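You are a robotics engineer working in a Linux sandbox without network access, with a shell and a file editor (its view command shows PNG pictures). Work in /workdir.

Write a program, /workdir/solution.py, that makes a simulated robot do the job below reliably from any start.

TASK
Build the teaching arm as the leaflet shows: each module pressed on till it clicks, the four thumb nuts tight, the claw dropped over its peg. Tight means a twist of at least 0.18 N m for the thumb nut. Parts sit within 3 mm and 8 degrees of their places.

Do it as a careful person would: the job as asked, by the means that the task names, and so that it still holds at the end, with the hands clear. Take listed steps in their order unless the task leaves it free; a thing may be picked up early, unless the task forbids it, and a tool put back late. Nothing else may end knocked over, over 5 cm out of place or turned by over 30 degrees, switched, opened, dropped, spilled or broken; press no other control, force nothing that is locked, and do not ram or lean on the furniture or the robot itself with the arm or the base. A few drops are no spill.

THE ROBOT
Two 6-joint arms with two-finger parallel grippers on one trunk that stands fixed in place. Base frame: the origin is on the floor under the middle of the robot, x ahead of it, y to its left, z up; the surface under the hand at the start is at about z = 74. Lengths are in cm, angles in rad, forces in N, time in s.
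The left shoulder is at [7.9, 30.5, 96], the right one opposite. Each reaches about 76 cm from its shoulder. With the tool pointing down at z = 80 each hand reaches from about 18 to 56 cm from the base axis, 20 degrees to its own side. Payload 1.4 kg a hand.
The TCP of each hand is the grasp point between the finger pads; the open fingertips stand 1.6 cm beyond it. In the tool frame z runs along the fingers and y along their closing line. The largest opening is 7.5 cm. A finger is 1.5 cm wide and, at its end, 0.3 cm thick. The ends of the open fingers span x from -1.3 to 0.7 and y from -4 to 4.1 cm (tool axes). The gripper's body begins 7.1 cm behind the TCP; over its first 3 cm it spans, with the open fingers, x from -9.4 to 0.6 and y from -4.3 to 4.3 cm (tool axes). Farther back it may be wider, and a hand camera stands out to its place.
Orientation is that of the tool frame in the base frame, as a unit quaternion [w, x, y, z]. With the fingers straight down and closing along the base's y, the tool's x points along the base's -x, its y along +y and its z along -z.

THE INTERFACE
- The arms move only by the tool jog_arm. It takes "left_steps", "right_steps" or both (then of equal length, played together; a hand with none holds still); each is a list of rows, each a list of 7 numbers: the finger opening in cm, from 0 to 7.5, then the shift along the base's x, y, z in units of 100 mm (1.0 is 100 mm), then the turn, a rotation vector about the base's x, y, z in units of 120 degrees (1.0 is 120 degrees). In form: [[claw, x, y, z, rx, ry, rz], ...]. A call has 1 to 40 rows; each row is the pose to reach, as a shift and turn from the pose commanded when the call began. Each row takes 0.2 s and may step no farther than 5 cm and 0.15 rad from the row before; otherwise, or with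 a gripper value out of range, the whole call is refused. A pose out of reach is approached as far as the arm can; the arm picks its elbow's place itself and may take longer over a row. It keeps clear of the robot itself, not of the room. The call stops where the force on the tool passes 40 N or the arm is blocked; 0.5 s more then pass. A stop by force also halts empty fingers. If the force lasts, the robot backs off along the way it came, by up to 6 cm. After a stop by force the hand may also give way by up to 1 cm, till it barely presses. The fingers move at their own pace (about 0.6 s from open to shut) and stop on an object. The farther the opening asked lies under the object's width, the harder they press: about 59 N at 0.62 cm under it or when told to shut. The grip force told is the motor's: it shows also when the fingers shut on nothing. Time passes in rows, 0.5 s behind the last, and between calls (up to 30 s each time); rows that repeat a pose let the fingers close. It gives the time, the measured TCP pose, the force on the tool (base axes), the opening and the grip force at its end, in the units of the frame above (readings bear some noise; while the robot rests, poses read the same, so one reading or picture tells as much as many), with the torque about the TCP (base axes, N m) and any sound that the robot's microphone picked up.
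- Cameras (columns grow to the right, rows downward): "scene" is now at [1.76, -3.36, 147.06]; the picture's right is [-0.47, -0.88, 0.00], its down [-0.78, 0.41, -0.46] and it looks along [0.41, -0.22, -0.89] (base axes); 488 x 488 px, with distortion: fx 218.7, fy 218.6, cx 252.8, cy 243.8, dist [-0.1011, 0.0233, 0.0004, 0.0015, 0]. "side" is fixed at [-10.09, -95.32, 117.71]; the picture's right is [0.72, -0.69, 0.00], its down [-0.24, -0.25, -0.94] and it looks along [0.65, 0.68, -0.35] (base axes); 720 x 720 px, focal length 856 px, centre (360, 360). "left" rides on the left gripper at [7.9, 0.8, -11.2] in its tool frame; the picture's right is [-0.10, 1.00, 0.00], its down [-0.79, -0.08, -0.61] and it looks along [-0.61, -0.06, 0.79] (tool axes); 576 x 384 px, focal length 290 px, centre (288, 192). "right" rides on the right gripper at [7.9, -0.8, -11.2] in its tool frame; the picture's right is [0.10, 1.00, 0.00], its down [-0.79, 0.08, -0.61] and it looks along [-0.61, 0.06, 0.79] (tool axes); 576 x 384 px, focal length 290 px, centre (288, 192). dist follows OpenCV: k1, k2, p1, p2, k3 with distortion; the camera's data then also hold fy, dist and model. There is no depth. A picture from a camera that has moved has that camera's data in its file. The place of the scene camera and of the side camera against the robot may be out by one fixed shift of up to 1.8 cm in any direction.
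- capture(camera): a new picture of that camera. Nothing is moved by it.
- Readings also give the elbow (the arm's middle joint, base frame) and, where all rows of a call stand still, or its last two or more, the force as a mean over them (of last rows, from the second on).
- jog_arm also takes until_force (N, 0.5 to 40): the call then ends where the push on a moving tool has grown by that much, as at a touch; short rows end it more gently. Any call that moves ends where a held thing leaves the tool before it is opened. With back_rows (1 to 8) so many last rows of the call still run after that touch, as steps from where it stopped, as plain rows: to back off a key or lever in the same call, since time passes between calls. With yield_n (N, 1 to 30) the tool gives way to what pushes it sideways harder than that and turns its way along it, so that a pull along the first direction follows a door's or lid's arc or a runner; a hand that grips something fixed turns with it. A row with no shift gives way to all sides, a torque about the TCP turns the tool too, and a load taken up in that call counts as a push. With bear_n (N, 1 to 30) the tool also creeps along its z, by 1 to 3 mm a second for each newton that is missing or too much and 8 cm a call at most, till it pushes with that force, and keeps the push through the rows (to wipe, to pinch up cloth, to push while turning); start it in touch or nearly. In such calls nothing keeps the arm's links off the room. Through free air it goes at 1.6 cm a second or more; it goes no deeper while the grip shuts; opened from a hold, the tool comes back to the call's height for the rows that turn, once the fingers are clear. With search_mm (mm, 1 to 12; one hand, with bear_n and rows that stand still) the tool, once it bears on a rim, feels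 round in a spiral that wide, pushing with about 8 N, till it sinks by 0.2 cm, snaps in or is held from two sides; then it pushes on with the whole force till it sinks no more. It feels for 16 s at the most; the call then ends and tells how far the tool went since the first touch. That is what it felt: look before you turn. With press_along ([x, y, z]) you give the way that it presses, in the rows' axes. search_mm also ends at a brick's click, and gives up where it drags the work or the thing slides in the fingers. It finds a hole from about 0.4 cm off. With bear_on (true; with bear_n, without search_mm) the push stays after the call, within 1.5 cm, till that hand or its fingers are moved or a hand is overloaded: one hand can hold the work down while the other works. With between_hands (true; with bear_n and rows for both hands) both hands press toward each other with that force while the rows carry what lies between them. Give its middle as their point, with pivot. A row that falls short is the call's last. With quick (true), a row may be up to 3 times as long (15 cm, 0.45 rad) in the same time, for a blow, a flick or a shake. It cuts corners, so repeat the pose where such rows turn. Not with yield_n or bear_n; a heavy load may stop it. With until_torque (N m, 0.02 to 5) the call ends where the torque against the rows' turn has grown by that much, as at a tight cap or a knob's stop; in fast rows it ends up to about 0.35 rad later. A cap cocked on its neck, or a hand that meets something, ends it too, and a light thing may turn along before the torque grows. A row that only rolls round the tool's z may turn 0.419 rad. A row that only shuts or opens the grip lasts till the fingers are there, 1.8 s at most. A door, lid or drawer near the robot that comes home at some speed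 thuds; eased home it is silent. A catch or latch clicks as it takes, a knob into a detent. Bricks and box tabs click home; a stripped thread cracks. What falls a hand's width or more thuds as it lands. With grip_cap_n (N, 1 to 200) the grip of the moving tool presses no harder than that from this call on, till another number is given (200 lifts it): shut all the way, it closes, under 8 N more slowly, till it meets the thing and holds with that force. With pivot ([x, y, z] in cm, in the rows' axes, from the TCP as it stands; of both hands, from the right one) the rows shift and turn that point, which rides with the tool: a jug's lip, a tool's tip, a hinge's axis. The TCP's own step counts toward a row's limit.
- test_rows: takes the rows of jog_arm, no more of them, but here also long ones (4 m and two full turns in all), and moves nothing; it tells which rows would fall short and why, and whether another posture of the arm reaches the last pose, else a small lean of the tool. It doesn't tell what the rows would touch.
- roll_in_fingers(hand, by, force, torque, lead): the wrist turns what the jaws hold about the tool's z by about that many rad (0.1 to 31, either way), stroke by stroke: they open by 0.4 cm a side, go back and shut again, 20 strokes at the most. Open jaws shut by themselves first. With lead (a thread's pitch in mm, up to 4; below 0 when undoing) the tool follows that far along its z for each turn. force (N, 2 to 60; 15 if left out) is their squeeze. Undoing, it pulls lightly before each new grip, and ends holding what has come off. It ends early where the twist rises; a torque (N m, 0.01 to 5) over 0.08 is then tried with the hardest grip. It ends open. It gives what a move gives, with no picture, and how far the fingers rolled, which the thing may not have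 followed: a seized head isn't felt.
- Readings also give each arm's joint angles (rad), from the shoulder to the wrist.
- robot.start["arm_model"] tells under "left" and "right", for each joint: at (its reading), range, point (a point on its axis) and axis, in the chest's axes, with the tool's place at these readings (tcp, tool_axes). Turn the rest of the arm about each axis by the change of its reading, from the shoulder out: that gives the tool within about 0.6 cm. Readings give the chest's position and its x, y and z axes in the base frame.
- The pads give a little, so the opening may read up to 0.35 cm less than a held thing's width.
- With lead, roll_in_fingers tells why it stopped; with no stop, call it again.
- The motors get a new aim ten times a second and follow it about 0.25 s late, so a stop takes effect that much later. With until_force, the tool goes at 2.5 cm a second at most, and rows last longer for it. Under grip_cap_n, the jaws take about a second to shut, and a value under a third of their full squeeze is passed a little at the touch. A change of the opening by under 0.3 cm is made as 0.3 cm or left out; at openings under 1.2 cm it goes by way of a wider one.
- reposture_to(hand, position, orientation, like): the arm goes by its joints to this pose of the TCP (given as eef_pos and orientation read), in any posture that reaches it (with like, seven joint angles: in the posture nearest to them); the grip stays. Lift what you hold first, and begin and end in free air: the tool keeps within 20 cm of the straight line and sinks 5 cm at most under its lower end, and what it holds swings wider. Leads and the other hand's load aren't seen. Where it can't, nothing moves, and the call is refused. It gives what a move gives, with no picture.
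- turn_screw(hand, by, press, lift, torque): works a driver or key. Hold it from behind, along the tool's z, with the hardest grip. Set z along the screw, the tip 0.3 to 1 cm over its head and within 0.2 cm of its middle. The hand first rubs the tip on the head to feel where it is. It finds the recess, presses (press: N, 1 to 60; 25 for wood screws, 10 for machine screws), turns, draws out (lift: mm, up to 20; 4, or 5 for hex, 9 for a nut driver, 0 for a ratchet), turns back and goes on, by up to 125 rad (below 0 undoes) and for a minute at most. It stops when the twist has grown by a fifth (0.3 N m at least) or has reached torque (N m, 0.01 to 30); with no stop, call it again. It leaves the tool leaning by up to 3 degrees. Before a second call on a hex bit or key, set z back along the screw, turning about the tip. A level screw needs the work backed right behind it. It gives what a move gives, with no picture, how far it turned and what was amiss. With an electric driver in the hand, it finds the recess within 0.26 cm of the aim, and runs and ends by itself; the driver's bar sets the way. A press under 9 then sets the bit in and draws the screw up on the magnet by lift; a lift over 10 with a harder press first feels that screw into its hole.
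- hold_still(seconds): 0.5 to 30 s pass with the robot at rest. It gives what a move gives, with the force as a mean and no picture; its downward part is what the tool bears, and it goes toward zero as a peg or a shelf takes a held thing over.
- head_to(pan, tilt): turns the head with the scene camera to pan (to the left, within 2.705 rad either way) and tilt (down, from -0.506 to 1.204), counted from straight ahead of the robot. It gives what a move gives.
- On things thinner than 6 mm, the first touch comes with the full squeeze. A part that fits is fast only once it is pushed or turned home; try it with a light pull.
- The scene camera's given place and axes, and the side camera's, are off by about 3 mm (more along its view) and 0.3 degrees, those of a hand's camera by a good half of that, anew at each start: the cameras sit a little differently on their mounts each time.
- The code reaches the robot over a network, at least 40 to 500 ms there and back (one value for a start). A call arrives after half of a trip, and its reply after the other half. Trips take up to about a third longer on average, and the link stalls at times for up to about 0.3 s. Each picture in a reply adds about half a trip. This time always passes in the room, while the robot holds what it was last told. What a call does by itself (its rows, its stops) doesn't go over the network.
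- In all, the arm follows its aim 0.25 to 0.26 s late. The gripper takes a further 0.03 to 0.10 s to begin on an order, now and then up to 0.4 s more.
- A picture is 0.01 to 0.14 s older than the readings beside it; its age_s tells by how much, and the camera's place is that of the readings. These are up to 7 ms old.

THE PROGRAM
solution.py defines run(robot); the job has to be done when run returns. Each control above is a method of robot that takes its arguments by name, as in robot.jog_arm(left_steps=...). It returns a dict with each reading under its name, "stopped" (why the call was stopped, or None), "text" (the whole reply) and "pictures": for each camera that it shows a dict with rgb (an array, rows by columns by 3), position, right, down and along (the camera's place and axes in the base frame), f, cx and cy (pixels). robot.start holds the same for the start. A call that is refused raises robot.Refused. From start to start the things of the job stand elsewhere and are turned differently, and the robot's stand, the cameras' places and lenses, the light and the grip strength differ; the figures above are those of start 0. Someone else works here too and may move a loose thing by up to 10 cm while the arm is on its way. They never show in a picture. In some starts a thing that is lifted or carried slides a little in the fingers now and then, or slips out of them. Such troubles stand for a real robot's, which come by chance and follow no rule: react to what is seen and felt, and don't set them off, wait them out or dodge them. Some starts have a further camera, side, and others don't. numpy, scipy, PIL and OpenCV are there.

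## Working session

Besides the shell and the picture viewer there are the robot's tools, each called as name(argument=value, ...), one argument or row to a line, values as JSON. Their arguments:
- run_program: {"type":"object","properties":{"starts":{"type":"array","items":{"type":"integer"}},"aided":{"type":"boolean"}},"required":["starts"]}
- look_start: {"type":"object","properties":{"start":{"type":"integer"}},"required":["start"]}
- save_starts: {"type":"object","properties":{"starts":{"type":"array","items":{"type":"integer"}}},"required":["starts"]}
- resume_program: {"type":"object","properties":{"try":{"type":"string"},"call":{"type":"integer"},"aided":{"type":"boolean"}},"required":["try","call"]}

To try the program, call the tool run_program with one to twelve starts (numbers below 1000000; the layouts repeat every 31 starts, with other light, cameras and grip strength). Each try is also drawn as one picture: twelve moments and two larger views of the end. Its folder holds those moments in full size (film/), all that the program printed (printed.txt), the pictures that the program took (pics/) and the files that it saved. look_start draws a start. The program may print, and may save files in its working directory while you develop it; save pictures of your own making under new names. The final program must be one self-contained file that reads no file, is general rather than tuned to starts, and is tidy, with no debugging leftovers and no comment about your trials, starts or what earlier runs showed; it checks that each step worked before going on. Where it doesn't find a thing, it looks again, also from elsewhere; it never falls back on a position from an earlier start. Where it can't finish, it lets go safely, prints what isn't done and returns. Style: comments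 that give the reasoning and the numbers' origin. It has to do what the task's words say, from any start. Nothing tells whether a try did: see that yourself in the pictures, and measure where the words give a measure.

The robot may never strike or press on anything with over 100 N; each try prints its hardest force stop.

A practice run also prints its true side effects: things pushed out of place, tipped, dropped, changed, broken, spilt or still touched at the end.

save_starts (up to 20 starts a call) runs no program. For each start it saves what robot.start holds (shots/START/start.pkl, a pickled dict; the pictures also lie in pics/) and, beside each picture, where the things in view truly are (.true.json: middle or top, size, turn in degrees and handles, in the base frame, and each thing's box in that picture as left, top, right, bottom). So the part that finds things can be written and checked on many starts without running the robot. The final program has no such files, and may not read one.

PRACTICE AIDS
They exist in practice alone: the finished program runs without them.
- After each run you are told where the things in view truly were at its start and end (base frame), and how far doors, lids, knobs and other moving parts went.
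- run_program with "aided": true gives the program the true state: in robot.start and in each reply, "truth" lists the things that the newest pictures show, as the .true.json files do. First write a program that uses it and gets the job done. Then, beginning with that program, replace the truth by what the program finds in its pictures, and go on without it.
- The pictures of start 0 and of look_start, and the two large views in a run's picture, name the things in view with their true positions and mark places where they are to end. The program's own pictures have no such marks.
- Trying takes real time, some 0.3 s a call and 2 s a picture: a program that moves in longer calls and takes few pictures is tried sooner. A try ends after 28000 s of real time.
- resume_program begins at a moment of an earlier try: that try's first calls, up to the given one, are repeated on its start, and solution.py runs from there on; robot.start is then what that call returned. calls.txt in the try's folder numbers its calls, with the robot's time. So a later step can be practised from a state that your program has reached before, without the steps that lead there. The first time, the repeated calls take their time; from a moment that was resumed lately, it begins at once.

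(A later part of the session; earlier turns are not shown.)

View /workdir/v/a.png

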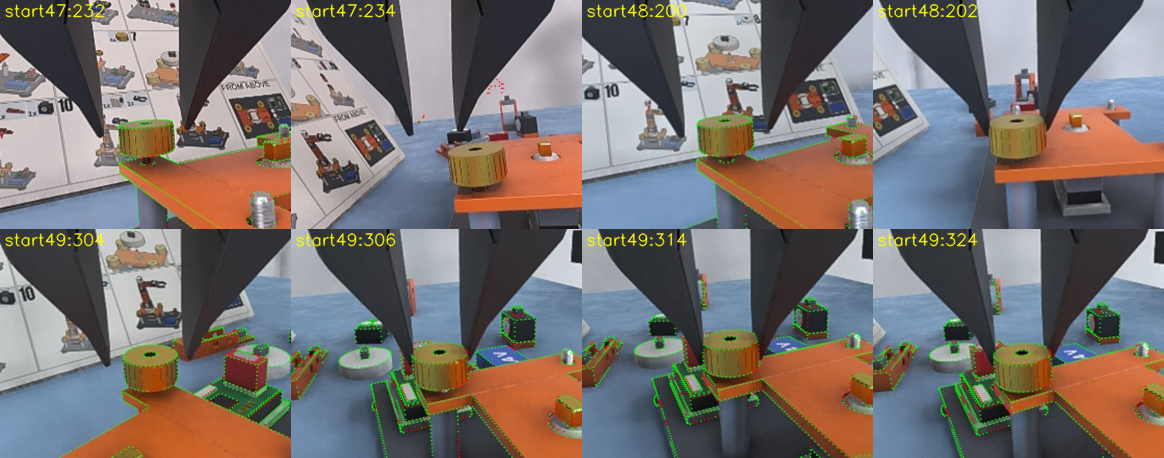

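```bash
cd /workdir; ls; ls src dev; wc -l src/*; cat src/h_job.py
```

```text
dev
old
pics
runs
shots
solution.py
src
start0
v
dev:
W0.pkl
W1.pkl
W10.pkl
W11.pkl
W12.pkl
W13.pkl
W14.pkl
W15.pkl
W16.pkl
W17.pkl
W18.pkl
W19.pkl
W2.pkl
W20.pkl
W21.pkl
W22.pkl
W23.pkl
W24.pkl
W25.pkl
W26.pkl
W27.pkl
W29.pkl
W3.pkl
W4.pkl
W5.pkl
W6.pkl
W7.pkl
W8.pkl
W9.pkl
__pycache__
a.txt
an2.py
an3.py
an4.py
arm.py
b.txt
ba0.py
ba1.py
ba2.py
brief.py
cam0_0.pkl
cam0_18.pkl
cam0_24.pkl
col.json
col.py
col0.json
col2.py
coldata.pkl
coldata2.pkl
comp.py
core.py
fr.py
kin.py
kk.py
lagan.py
lay.py
leaf.py
lg.sh
lib.py
m_cam.py
m_common.py
m_e1.py
m_e2.py
m_e3.py
m_e4.py
m_e5.py
m_full.py
m_survey.py
m_sv.py
mk.py
names.py
ovs.py
par.json
q1.py
rec.py
shapes.py
showcalls.py
state.pkl
sv1.pkl
sv11.pkl
sv14.pkl
sv17.pkl
sv2.pkl
sv21.pkl
sv26.pkl
sv29.pkl
sv3.pkl
sv5.pkl
sv7.pkl
sv9.pkl
sv_sum.py
t1.py
t_far.py
t_off.py
t_plan.py
t_survey.py
t_sv.py
t_w.py
t_x.py
t_y.py
t_z.py
tools.py
vis.py
vw.py

src:
a_geometry.py
b_shapes.py
c_vision.py
d_belief.py
e_arm.py
f_world.py
g_plan.py
h_job.py
   271 src/a_geometry.py
    74 src/b_shapes.py
   213 src/c_vision.py
   196 src/d_belief.py
   273 src/e_arm.py
   317 src/f_world.py
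   352 src/g_plan.py
   578 src/h_job.py
  2274 total


# ---------------------------------------------------------------- setting a part on

class Hunt:
    """Where a socket may truly take its peg, given where it was seen to stand on the rim."""

    STEP = .02
    GRID = np.stack(np.meshgrid(*[np.arange(-15, 16) * STEP] * 2), -1)
    PLAY = .06          # the clearance of the kit's joints, and about the scatter of a move

    def __init__(self, cov):
        self.odds = np.exp(-.5 * (self.GRID @ np.linalg.inv(cov) * self.GRID).sum(-1))

    def missed(self, at):
        self.odds *= 1 - .75 * np.exp(-(abs(self.GRID - at).max(-1) / self.PLAY) ** 4)

    def best(self):
        chance = cv2.GaussianBlur(self.odds, (0, 0), self.PLAY / self.STEP)
        return self.GRID.reshape(-1, 2)[chance.argmax()]


def watch(world, arm, touched=False):
    """A picture with a part in the hand. A touch bends the arm in ways that it doesn't read."""
    thing, kalman = arm.held, world.kalman
    kalman.loosen(thing, [.01, .005, .01, .1 * DEG, .25 * DEG, .1 * DEG])
    if touched:
        kalman.loosen(arm.tool, spread6(.08, .08, .25, .25))
        kalman.loosen(world['base'], spread6(.03, 0, 0, .2))
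    view = arm.capture()
    supports = world.follow_held(arm, view)
    if thing.support < .35:
        raise Setback('it does not show in the hand')
    return view, supports


def let_go(arm, rest, opening, distance):
    """Eases off to the pose rest, opens, and draws back along the fingers."""
    arm.held = None
    rows = arm.rows_for([rest] * 3 + arm.line([back(rest, distance)], 1.1, start=rest))
    arm.jog(rows + rows[-1:], [arm.opening] * 2 + [opening] * (len(rows) - 1))
    arm.unsettle(0)


class Fitting:
    """Sets the part that a hand holds onto its seat."""

    # Blur makes the held part look a little larger, and so nearer to the camera, than it is.
    NEARER = .04

    def __init__(self, world, part, plan):
        self.world, self.part, self.plan, self.arm = world, part, plan, plan.arm
        self.thing, self.host = world[part.name], world[part.host]
        self.seat = part.seat @ plan.spin
        self.aside = np.zeros(2)
        self.rest = None

    def in_hand(self):
        ray = unit(self.thing.local[:3, 3] - self.arm.camera.local[:3, 3])
        return pose(self.NEARER * ray) @ self.thing.local

    def goal(self, height, aside=None, twist=0.):
        """The tool's pose that has the part this high over its seat."""
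        aside = self.aside if aside is None else aside
        return (self.host.pose @ pose((*aside, height)) @ self.seat @ pose(yaw=twist)
                @ inv(self.in_hand()))

    def see(self, touched=False):
        """The part's shift from its seat, from a new picture."""
        view, supports = watch(self.world, self.arm, touched)
        if not touched:
            self.world.confirm(self.arm, view, supports, self.world['base'])
        T = inv(self.host.pose) @ self.arm.tool.pose @ self.in_hand()
        log('  see', sys._getframe(1).f_code.co_name, 'T' if touched else 'F', fmt(step_between(self.seat, T)), 'F', self.arm.force, 'aim', self.aside, 'ray', unit(move(inv(self.host.pose), self.thing.pose[:3, 3]) - move(inv(self.host.pose), self.arm.camera.pose[:3, 3])))   #DEV
        return T[:3, 3] - self.seat[:3, 3]

    def bear(self, force):
        return self.arm.give(-UP * force, self.thing.pose[:3, 3])

    def enter(self):
        """Gets the socket over its peg: aims by eye, lowers, and tries again after a miss.

        The joints have no chamfer and little more play than a move of the arm scatters.
        """
        arm, depth = self.arm, self.part.depth
        self.see()
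        hunt = None
        for _ in range(12):
            # Coming from above leaves the joints' friction as it will be on the way down.
            over = [self.goal(depth + 1.2)] if hunt else []
            for _ in range(3):
                arm.steer(*over, self.goal(depth + .7), stride=.6)
                over, shift = [], self.see()
                if np.linalg.norm(shift[:2] - self.aside) < .35 and shift[2] > depth + .2:
                    break
            if not hunt:
                slopes = self.thing.within(self.host)[1][:2]
                hunt = Hunt(2 * slopes @ self.world.kalman.cov @ slopes.T + .04 ** 2 * np.eye(2))
            arm.steer(self.goal(depth + .45), self.goal(depth - .45), stride=.2, free=False)
            for may_slide in (self.plan.grip.hold.width > 1.38, False):
                shift = self.see(touched=True)
                if self.is_in(shift):
                    return
                if shift[2] < depth + .15:
                    hunt.missed(shift[:2])
                self.aside = hunt.best()
                if not may_slide or shift[2] > depth + .35:
                    break
                self.slide(shift[:2])
        raise Setback('it does not go onto its seat')

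    def is_in(self, shift):
        if self.part.kind == 'nut':
            return np.linalg.norm(shift[:2]) < .12 and shift[2] < .7 and self.catch_thread()
        inside = shift[2] < self.part.depth - .18 and np.linalg.norm(shift[:2]) < .35
        if inside:
            self.aside = .7 * shift[:2]
        return inside

    def slide(self, start):
        """Drags the part from the rim across the socket's place and back, bearing on it lightly.

        The soft arm winds up by about half a centimetre before the part follows.
        """
        way = self.aside - start
        far = np.linalg.norm(way) + .55
        spots = [start + unit(way) * s for s in np.r_[np.arange(.1, far, .11), far, far]]
        poses = [self.goal(self.part.depth - .1, spot) for spot in spots + [self.aside]]
        self.arm.jog([q + self.bear(3.5) for q in self.arm.rows_for(poses)])

    def catch_thread(self):
        """Gives the nut its first turn, and tries with a light pull whether it has taken."""
        arm = self.arm
        twists = np.linspace(0, FIRST_TURN, 8)[1:]
        rows = arm.rows_for([self.goal(self.part.depth - .1, twist=twist) for twist in twists])
        rows = [q + self.bear(4) for q in rows]
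        self.rest = self.goal(self.part.depth - .08, twist=FIRST_TURN)
        rows += [arm.rows_for([raised(self.rest, .15)])[0] - self.bear(3.5)] * 2
        arm.jog(rows)
        return self.see(touched=True)[2] < self.part.depth + .1

    def push(self):
        """Pushes the part home: till it clicks, or as hard as its kind needs."""
        arm, part = self.arm, self.part
        # The stiffest click takes 24 N, and the arm stops by itself at 40 N.
        enough = {'spacer': 0, 'claw': 0, 'deck': 8, 'battery': 20}.get(part.kind, 29)
        for _ in range(4):
            self.rest = self.goal(0)
            rows = arm.rows_for(arm.line([self.rest], .45))
            seated, rows = rows[-1], [q + self.bear(2.5) for q in rows]
            force, goal = 2.5, min(enough, 20) + 2
            while goal < 56:
                rows += [seated + self.bear(f) for f in np.arange(goal, force, -6)[::-1]]
                arm.jog(rows + rows[-1:])
                log('  push', goal, arm.force, arm.clicks, fmt(step_between(self.rest, arm.tool.pose)))   #DEV
                if arm.clicks or arm.force[2] > enough - 1 or enough < 10:
                    break
                rows, force, goal = [], goal, goal + np.clip(enough + 2 - arm.force[2], 3, 8)
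            if arm.clicks:
                return
            if enough > 10:
                arm.jog([seated + self.bear(4)] * 2)
            shift = self.see(touched=True)
            if shift[2] < .13 and not part.clicks:
                return
            if shift[2] < .13 and self.holds_fast():
                return
            if shift[2] > part.depth - .1:
                break
            self.wiggle(shift[2])
        raise Setback('it does not go home')

    def holds_fast(self):
        self.arm.jog([self.arm.rows_for([self.goal(.15)])[0] - self.bear(2.5)] * 3)
        return self.see(touched=True)[2] < .15

    def wiggle(self, height):
        """Frees a part that sticks on its way down."""
        angles = np.arange(1, 17) * np.pi / 4
        poses = [self.goal(height - .1, .3 * np.array([np.cos(a), np.sin(a)]), DEG * np.sin(a / 2))
                 for a in angles] + [self.goal(height - .1, np.zeros(2))]
        self.arm.jog([q + self.bear(5) for q in self.arm.rows_for(poses)])
        self.aside = np.zeros(2)

    def run(self):
        arm, thing, part = self.arm, self.thing, self.part
        arm.clicks = 0
        self.enter()
        height = part.depth - .08 if part.kind == 'nut' else 0
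        if part.kind != 'nut':
            self.push()
        thing.rest_on(self.host, raised(self.seat, height), spread6(.07, .1, .7, 1.5))
        self.world.kalman.loosen(self.world['base'], spread6(.1, 0, 0, .6))
        let_go(arm, self.rest, self.plan.release, self.plan.grip.standoff - 1)
        support = self.world.study(arm, arm.capture()).get(thing, SURE)
        log('  released', fmt(step_between(self.seat, thing.local)), round(float(support), 2), 'clicks', arm.clicks)   #DEV
        # A click is proof enough; else the picture must not speak against it.
        if not arm.clicks and support < .3:
            thing.found = False
            raise Setback('it does not show on its seat')


# ---------------------------------------------------------------- running a nut down

class Tightening:
    """Turns a nut that has caught its thread, stroke by stroke, till it is tight.

    The pads slip on the nut at about 0.012 N m for each newton of squeeze. That limits the twist
    to less than what would turn the whole base on the table (about 0.6 N m).
    """

    WIDTH, OPEN = 2.45, 3.7
    # A free nut reads up to 0.13 N m from the joints' friction; tight is 0.18 more than that.
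    FREE, TIGHT = .17, .33

    def __init__(self, world, part, arm, poses, squeeze):
        self.world, self.part, self.arm, self.poses = world, part, arm, poses
        self.nut, self.squeeze = world[part.name], squeeze
        self.index = len(poses) // 2

    def opening_for(self, force):
        """The squeeze is full at 0.62 cm under the width."""
        return self.WIDTH - .62 * force / self.squeeze

    def height(self):
        return self.nut.local[2, 3] - self.part.seat[2, 3]

    def at(self, index):
        place = move(self.world['base'].pose, raised(self.part.seat, max(self.height(), 0))[:3, 3])
        return pose(place) @ self.poses[index]

    def swing(self, start, end, stride):
        """Poses from one of the stroke's headings (5 degrees apart) to another."""
        count = int(np.ceil(abs(end - start) / stride))
        return [self.at(k) for k in np.linspace(start, end, count + 1)[1:].round().astype(int)]

    def see(self):
        world, arm = self.world, self.arm
        world.kalman.loosen(self.nut, spread6(.01, .08, .2, 0))
        world.kalman.loosen(world['base'], spread6(.05, 0, 0, .3))
        view = arm.capture()
        world.confirm(arm, view, world.study(arm, view), self.nut)
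        log('  nut', fmt(step_between(self.part.seat, self.nut.local)), 'tq', arm.torque, 'grip', arm.squeeze, arm.gap, 'F', arm.force, 'off', fmt(step_between(self.at(self.index), arm.tool.pose)))   #DEV
        if self.nut.parent is not world['base'] or lean_of(self.nut.pose) > .2:
            raise Setback('it has come off its stud')

    def stroke(self, first, last, force, stride, count=1):
        """Opens, swings back, grips and turns; it ends still gripping, so the twist can be read."""
        poses, openings = [], []
        for _ in range(count):
            swing_back = self.swing(self.index, first, stride)
            turning = self.swing(first, last, stride)
            poses += [self.at(self.index), *swing_back, self.at(first), *turning, self.at(last)]
            openings += [self.OPEN] * (1 + len(swing_back))
            openings += [self.opening_for(force)] * (2 + len(turning))
            self.index = last
        self.arm.jog(self.arm.rows_for(poses), openings, quick=True)

    def prove(self, force):
        """Turns on in small steps with a firmer grip; returns the greatest twist that it meets."""
        first = min(len(self.poses) // 2 + 1, len(self.poses) - 1) - 4
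        self.stroke(first, first + 2, force, 3)
        twists = [self.arm.torque[2]]
        while max(twists) < self.TIGHT and self.index < min(first + 9, len(self.poses) - 1):
            if len(twists) >= 3 and max(twists) < self.FREE:
                break
            self.index += 1
            self.arm.jog(self.arm.rows_for([self.at(self.index)]))
            twists.append(self.arm.torque[2])
        log('  prove', force, np.array(twists), self.arm.squeeze)   #DEV
        return max(twists)

    def run(self):
        arm, last = self.arm, len(self.poses) - 1
        self.see()
        arm.steer(back(self.at(self.index), 3.5), self.at(self.index))
        self.see()
        force = 40
        for count in range(45):
            # The first stroke is slow: it shows how true the arm swings.
            self.stroke(0, last, 27, 3.7 if count else 1.7, 2 if count and last < 26 else 1)
            self.see()
            # The pictures give the height to about a turn of the 0.8 mm thread.
            if self.height() < .13 and (arm.torque[2] > self.FREE or count % 2) or (
                    self.height() < .3 and arm.torque[2] > .22):
                twist = self.prove(force)
                if twist >= self.TIGHT:
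                    break
                force += 8 * (twist > .22)
        else:
            raise Setback('it does not get tight')
        # Opening before anything else, as the least turn back would slacken it.
        arm.jog([arm.aim], self.OPEN)
        let_go(arm, self.at(self.index), self.OPEN, 3.5)
        self.see()


# ---------------------------------------------------------------- the job

class Job:
    def __init__(self, robot):
        self.robot, self.world = robot, World(robot)
        self.chance, self.failures = np.random.default_rng(0), 0
        self.squeeze, self.last_arm = {}, None
        self.done = []

    def whim(self, count):
        return self.chance.uniform(0, .5 * min(self.failures, 3), count)

    # ---- getting about

    def park(self, arm):
        side = np.sign(arm.foot[1])
        T = pose((30, 42 * side, 99), tool_axes(20 * DEG * side, 5 * DEG))
        if np.linalg.norm(step_between(T, arm.tool.pose)[:3]) > 11:
            travel(self.world, arm, arm.inverse(T))

    def bring(self, arm, q, opening=None):
        for other in self.world.arms:
            if other is not arm:
                self.park(other)
        travel(self.world, arm, q, opening)
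        self.last_arm = arm

    def view_of(self, arm, spot, **how):
        """A picture of a spot, or None if the arm can't get one."""
        q = vantage(self.world, arm, np.array(spot, float), **how)
        if q is None:
            return None
        self.bring(arm, q, WIDEST)
        return arm.capture()

    # ---- finding

    def survey(self):
        """Finds the base, then photographs the table to both sides of it."""
        world = self.world
        right, left = world.arms
        for y in (-12, -35, 5, -55):
            view = self.view_of(right, (50, y, TABLE_Z))
            world.take_tint(right, [view])
            merit, T = world.sight_base(right, view)
            if merit > .25:
                break
        else:
            raise Setback('the base is not to be seen')
        shots = [(right, view)]
        for arm, offsets in ((right, ((14, -8), (16, -32), (-6, -14), (-6, -34))),
                             (left, ((0, 0), (14, 16), (16, 36), (-6, 14), (-6, 36)))):
            for offset in offsets:
                view = self.view_of(arm, (*(T[:2, 3] + offset), TABLE_Z))
                shots += [(arm, view)] if view else []
        world.survey(shots)
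        for name in SOUGHT:
            if not world[name].known:
                try:
                    self.seek(world[name])
                except Setback as setback:
                    print(f'{setback}; it will be sought again later')

    def seek(self, thing):
        """Looks for a lost thing: around its last place from several sides, then everywhere."""
        world = self.world
        thing = next(t for t in thing.chain()[::-1] if not t.found)
        base, last = world['base'].pose[:3, 3], thing.pose[:3, 3]
        views = []
        if last.any():
            views = [(last, 17, 0), ((*last[:2], TABLE_Z), 23, .6), ((*last[:2], TABLE_Z), 23, -.6)]
        spots = [base + (dx, dy, 0) for dx in (-14, 2, 18) for dy in (-42, -21, 0, 21, 42)]
        spots.sort(key=lambda spot: np.linalg.norm(spot - last))
        views += [(spot, 20, swing) for swing in (0, .6) for spot in spots]
        log('SEEK', thing.name, last)   #DEV
        for spot, height, swing in views:
            arm = min(world.arms, key=lambda arm: np.linalg.norm(arm.foot - spot))
            view = self.view_of(arm, spot, height=height, swing=swing)
            if view:
                world.study(arm, view)
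                if world.recover(arm, view, thing):
                    return
        raise Setback(f'the {thing.name} is not to be seen')

    # ---- handling

    def pick(self, part, plan):
        world, arm, grip = self.world, plan.arm, plan.grip
        thing, planned = world[part.name], world[part.name].pose
        standoff = grip.standoff
        self.bring(arm, arm.joints_for(back(planned @ grip.pose, standoff)), plan.opening)
        for far in (True, False):
            view = arm.capture()
            world.confirm(arm, view, world.study(arm, view), thing)
            if far and part.kind == 'disc' and thing.parent is None:
                world.read_peg(arm, view, thing)
            moved = step_between(planned, thing.pose)
            log('  approach', fmt(step_between(arm.tool.pose, thing.pose @ grip.pose)), 'moved', fmt(moved))   #DEV
            if np.linalg.norm(moved[:3]) > 2 or np.linalg.norm(moved[3:]) > 12 * DEG:
                raise Setback('it lies elsewhere than thought', blame=False)
            if far:
                arm.steer(*(back(thing.pose @ grip.pose, d) for d in (standoff - .8, 2.2)), stride=1.2)
        rows = arm.rows_for(arm.line([back(thing.pose @ grip.pose, d) for d in (1.5, 0)], .8))
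        arm.jog(rows + rows[-1:] * 3, [plan.opening] * (len(rows) + 1) + [0, 0])
        log('  gripped', arm.gap, arm.squeeze, arm.force, fmt(step_between(arm.tool.pose, thing.pose @ grip.pose)))   #DEV
        if not grip.hold.width - .43 < arm.gap < grip.width + .27:
            self.world.kalman.loosen(thing, spread6(.5, .1, 2, 8))
            let_go(arm, arm.tool.pose, plan.opening, standoff)
            raise Setback(f'the fingers met something {arm.gap:.1f} cm wide')
        self.squeeze[arm] = arm.squeeze
        host = thing.parent
        if world['stand'].parent is thing:
            world['stand'].attach(None)
        thing.attach(arm.tool)
        arm.held, thing.support, self.grip = thing, 0, grip
        self.square_up(arm, thing, grip)
        rise = 3.5
        if host is world[part.host]:
            rise = max(2, (host.pose @ part.seat)[2, 3] + part.depth + 2 - thing.pose[2, 3])
        arm.steer(raised(arm.tool.pose, rise), stride=1.2)
        world.kalman.loosen(thing, [.04, .01, .04, .1 * DEG, .4 * DEG, .1 * DEG])
        before = thing.local   #DEV
        watch(world, arm)
        log('  lifted', fmt(step_between(before, thing.local)), round(float(thing.support), 2), arm.gap)   #DEV

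    def square_up(self, arm, thing, grip):
        """Feeds in that shutting the fingers has centred the part and laid it flat to the pads."""
        kalman, flat_sided = self.world.kalman, grip.hold.closing is not None
        yaw = 6 if flat_sided else 2 if thing.kind == 'disc' else 0
        # A part that is met askew either turns to the pads or stays wedged by its corners.
        if grip.skew and arm.gap < grip.hold.width + .1:
            thing.local = thing.local @ pose(grip.centre, yaw=grip.skew) @ pose(-grip.centre)
        elif grip.skew:
            flat_sided = False
        kalman.loosen(thing, [.05 + .4 * abs(grip.skew), .4, .03, 2 * DEG, .7 * DEG, yaw * DEG],
                      thing.local[:3, :3] @ about(2, grip.heading))
        T, slopes = thing.within(arm.tool)
        lever = T[:3, :3] @ grip.centre
        rows = [(slopes[:3] - cross_matrix(lever) @ slopes[3:])[1]]
        residuals, spread = [-(T[:3, 3] + lever)[1]], [.04]
        for axis in [UP] + flat_sided * [about(2, grip.heading)[:, 0]]:
            along = T[:3, :3] @ axis
            rows.append(-(cross_matrix(along) @ slopes[3:])[1])
            residuals.append(-along[1])
            spread.append(.4 * DEG)
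        kalman.observe(np.array(rows), np.array(residuals), spread)

    def put_down(self, arm, spot, opening):
        """Sets the held part on the table, feeling for it."""
        world, thing = self.world, arm.held
        self.bring(arm, arm.joints_for(raised(spot, 2.5) @ inv(thing.local)))
        watch(world, arm)
        arm.steer(raised(spot, .7) @ inv(thing.local), stride=.7)
        unloaded = arm.force[2]
        for height in (-.1, -.4, -.7, -1.):
            arm.steer(raised(spot, height) @ inv(thing.local), stride=.3, free=False)
            log('  down', height, arm.force, unloaded)   #DEV
            if arm.force[2] > unloaded + 3:
                break
        thing.rest_on(None, on_table(thing.pose), spread6(.3, .03, .2, 3))
        let_go(arm, arm.tool.pose, opening, self.grip.standoff)
        view = arm.capture()
        world.confirm(arm, view, world.study(arm, view), thing)

    def free_hands(self):
        """After a setback: sets down what a hand still holds, and draws the hands back."""
        world = self.world
        for arm in world.arms:
            thing = arm.held
            if thing:
                arm.jog([arm.aim] * 2)
            if thing and arm.gap < self.grip.hold.width - .6:
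                # It has slipped out, and lies somewhere below.
                thing.rest_on(None, on_table(thing.pose), spread6(1, .05, .5, 6))
                arm.held, thing.found = None, False
            elif thing:
                arm.steer(raised(arm.tool.pose, 2.), free=False)
                spots = free_spots(world, thing)
                cost = strain(arm, spots @ inv(thing.local), 3.5)
                for k in np.argsort(cost)[:40]:
                    opening, free = hand_room(world, arm, thing, [raised(spots[k], .4) @ inv(thing.local)],
                                              self.grip, 2.5, (1.4,))
                    if free > 0:
                        self.put_down(arm, spots[k], opening)
                        break
            elif clearance(world, arm, arm.q, arm.gap)[0] < .5:
                let_go(arm, arm.tool.pose, max(arm.opening, min(arm.gap + 1.2, WIDEST)), 4)

    # ---- one part after another

    def is_on(self, part):
        thing = self.world[part.name]
        if not thing.known or thing.parent is not self.world[part.host]:
            return False
        shift = thing.local[:3, 3] - part.seat[:3, 3]
        return np.linalg.norm(shift[:2]) < .3 and shift[2] < (.75 if part.kind == 'nut' else .28)

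    def set_on(self, part):
        """Takes a part to its seat, by way of the table where that gives a much better grip."""
        world, thing = self.world, self.world[part.name]
        if lean_of(thing.pose) > .5:
            raise Setback('it has toppled over')
        for _ in range(3):
            target = world[part.host].pose @ part.seat
            plan = plan_move(world, part, thing.pose, target, True, self.whim)
            cost = plan.cost if plan else np.inf
            stopover = cost > 1.6 and plan_stopover(world, part, thing.pose, target, self.whim)
            if not stopover or stopover[0] + 1.2 > cost:
                break
            _, spot, plan = stopover
            log('===== stopover', part.name, plan.arm.side, round(plan.grip.heading / DEG), round(plan.grip.tilt / DEG), round(plan.grip.skew / DEG), 'cost %.1f -> %.1f' % (cost, stopover[0]), spot[:2, 3])   #DEV
            self.pick(part, plan)
            self.put_down(plan.arm, on_table(spot @ plan.spin @ plan.grip.pose @ thing.local),
                          plan.release)
            plan = None
        if not plan:
            raise Setback('no hand can take it to its seat')
        log('=====', part.name, plan.arm.side, round(plan.grip.heading / DEG), round(plan.grip.tilt / DEG), 'cost %.1f' % plan.cost, plan.opening, plan.release)   #DEV
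        self.pick(part, plan)
        fitting = Fitting(world, part, plan)
        self.bring(plan.arm, plan.arm.joints_for(fitting.goal(part.depth + 2)))
        fitting.run()

    def tighten(self, part):
        world, nut = self.world, self.world[part.name]
        arm, poses = plan_strokes(world, nut, (world['base'].pose @ part.seat)[:3, 3],
                                  Tightening.OPEN, self.last_arm)
        log('===== strokes', part.name, arm.side, 'tilt', round(180 - lean_of(poses[0]) / DEG), 'sweep', 5 * len(poses) - 5)   #DEV
        tightening = Tightening(world, part, arm, poses, self.squeeze.get(arm, 55.))
        self.bring(arm, arm.joints_for(back(tightening.at(tightening.index), 4.5)), Tightening.OPEN)
        tightening.run()

    def fit(self, part):
        """Gets one part on, starting afresh after each setback. Returns whether it is on."""
        thing, self.failures = self.world[part.name], 0
        for attempt in range(14):
            try:
                if attempt:
                    self.free_hands()
                for needed in (self.world['base'], thing):
                    while not needed.known:
                        self.seek(needed)
                if not self.is_on(part):
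                    self.set_on(part)
                if self.is_on(part):
                    if part.kind == 'nut':
                        self.tighten(part)
                    return True
            except (Setback, self.robot.Refused) as setback:
                print(f'{part.name}: {setback}')
                log('SETBACK', part.name, setback, '|', ' '.join(f'{f.name}:{f.lineno}' for f in traceback.extract_tb(setback.__traceback__)))   #DEV
                self.failures += getattr(setback, 'blame', True)
                if self.failures > 4:
                    break
        return False

    def run(self):
        try:
            self.survey()
            self.build()
        except (Setback, self.robot.Refused) as setback:
            print(setback)
        self.finish()

    def build(self):
        for part in PARTS[len(self.done):]:
            dump(self, f'j{ROBOT.n}_{part.name[:3] + part.name[-1]}.pkl')   #DEV
            if not self.fit(part):
                break
            self.done.append(part)

    def finish(self):
        """Lets go of everything, takes the hands clear and says what is not done."""
        for step in (self.free_hands, *(lambda arm=arm: self.park(arm) for arm in self.world.arms)):
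            try:
                step()
            except (Setback, self.robot.Refused) as setback:
                print(setback)
        missing = [part.name for part in PARTS if part not in self.done]
        print('Not done: ' + ', '.join(missing) if missing else 'The teaching arm is built.')
        log('END', missing)   #DEV
```

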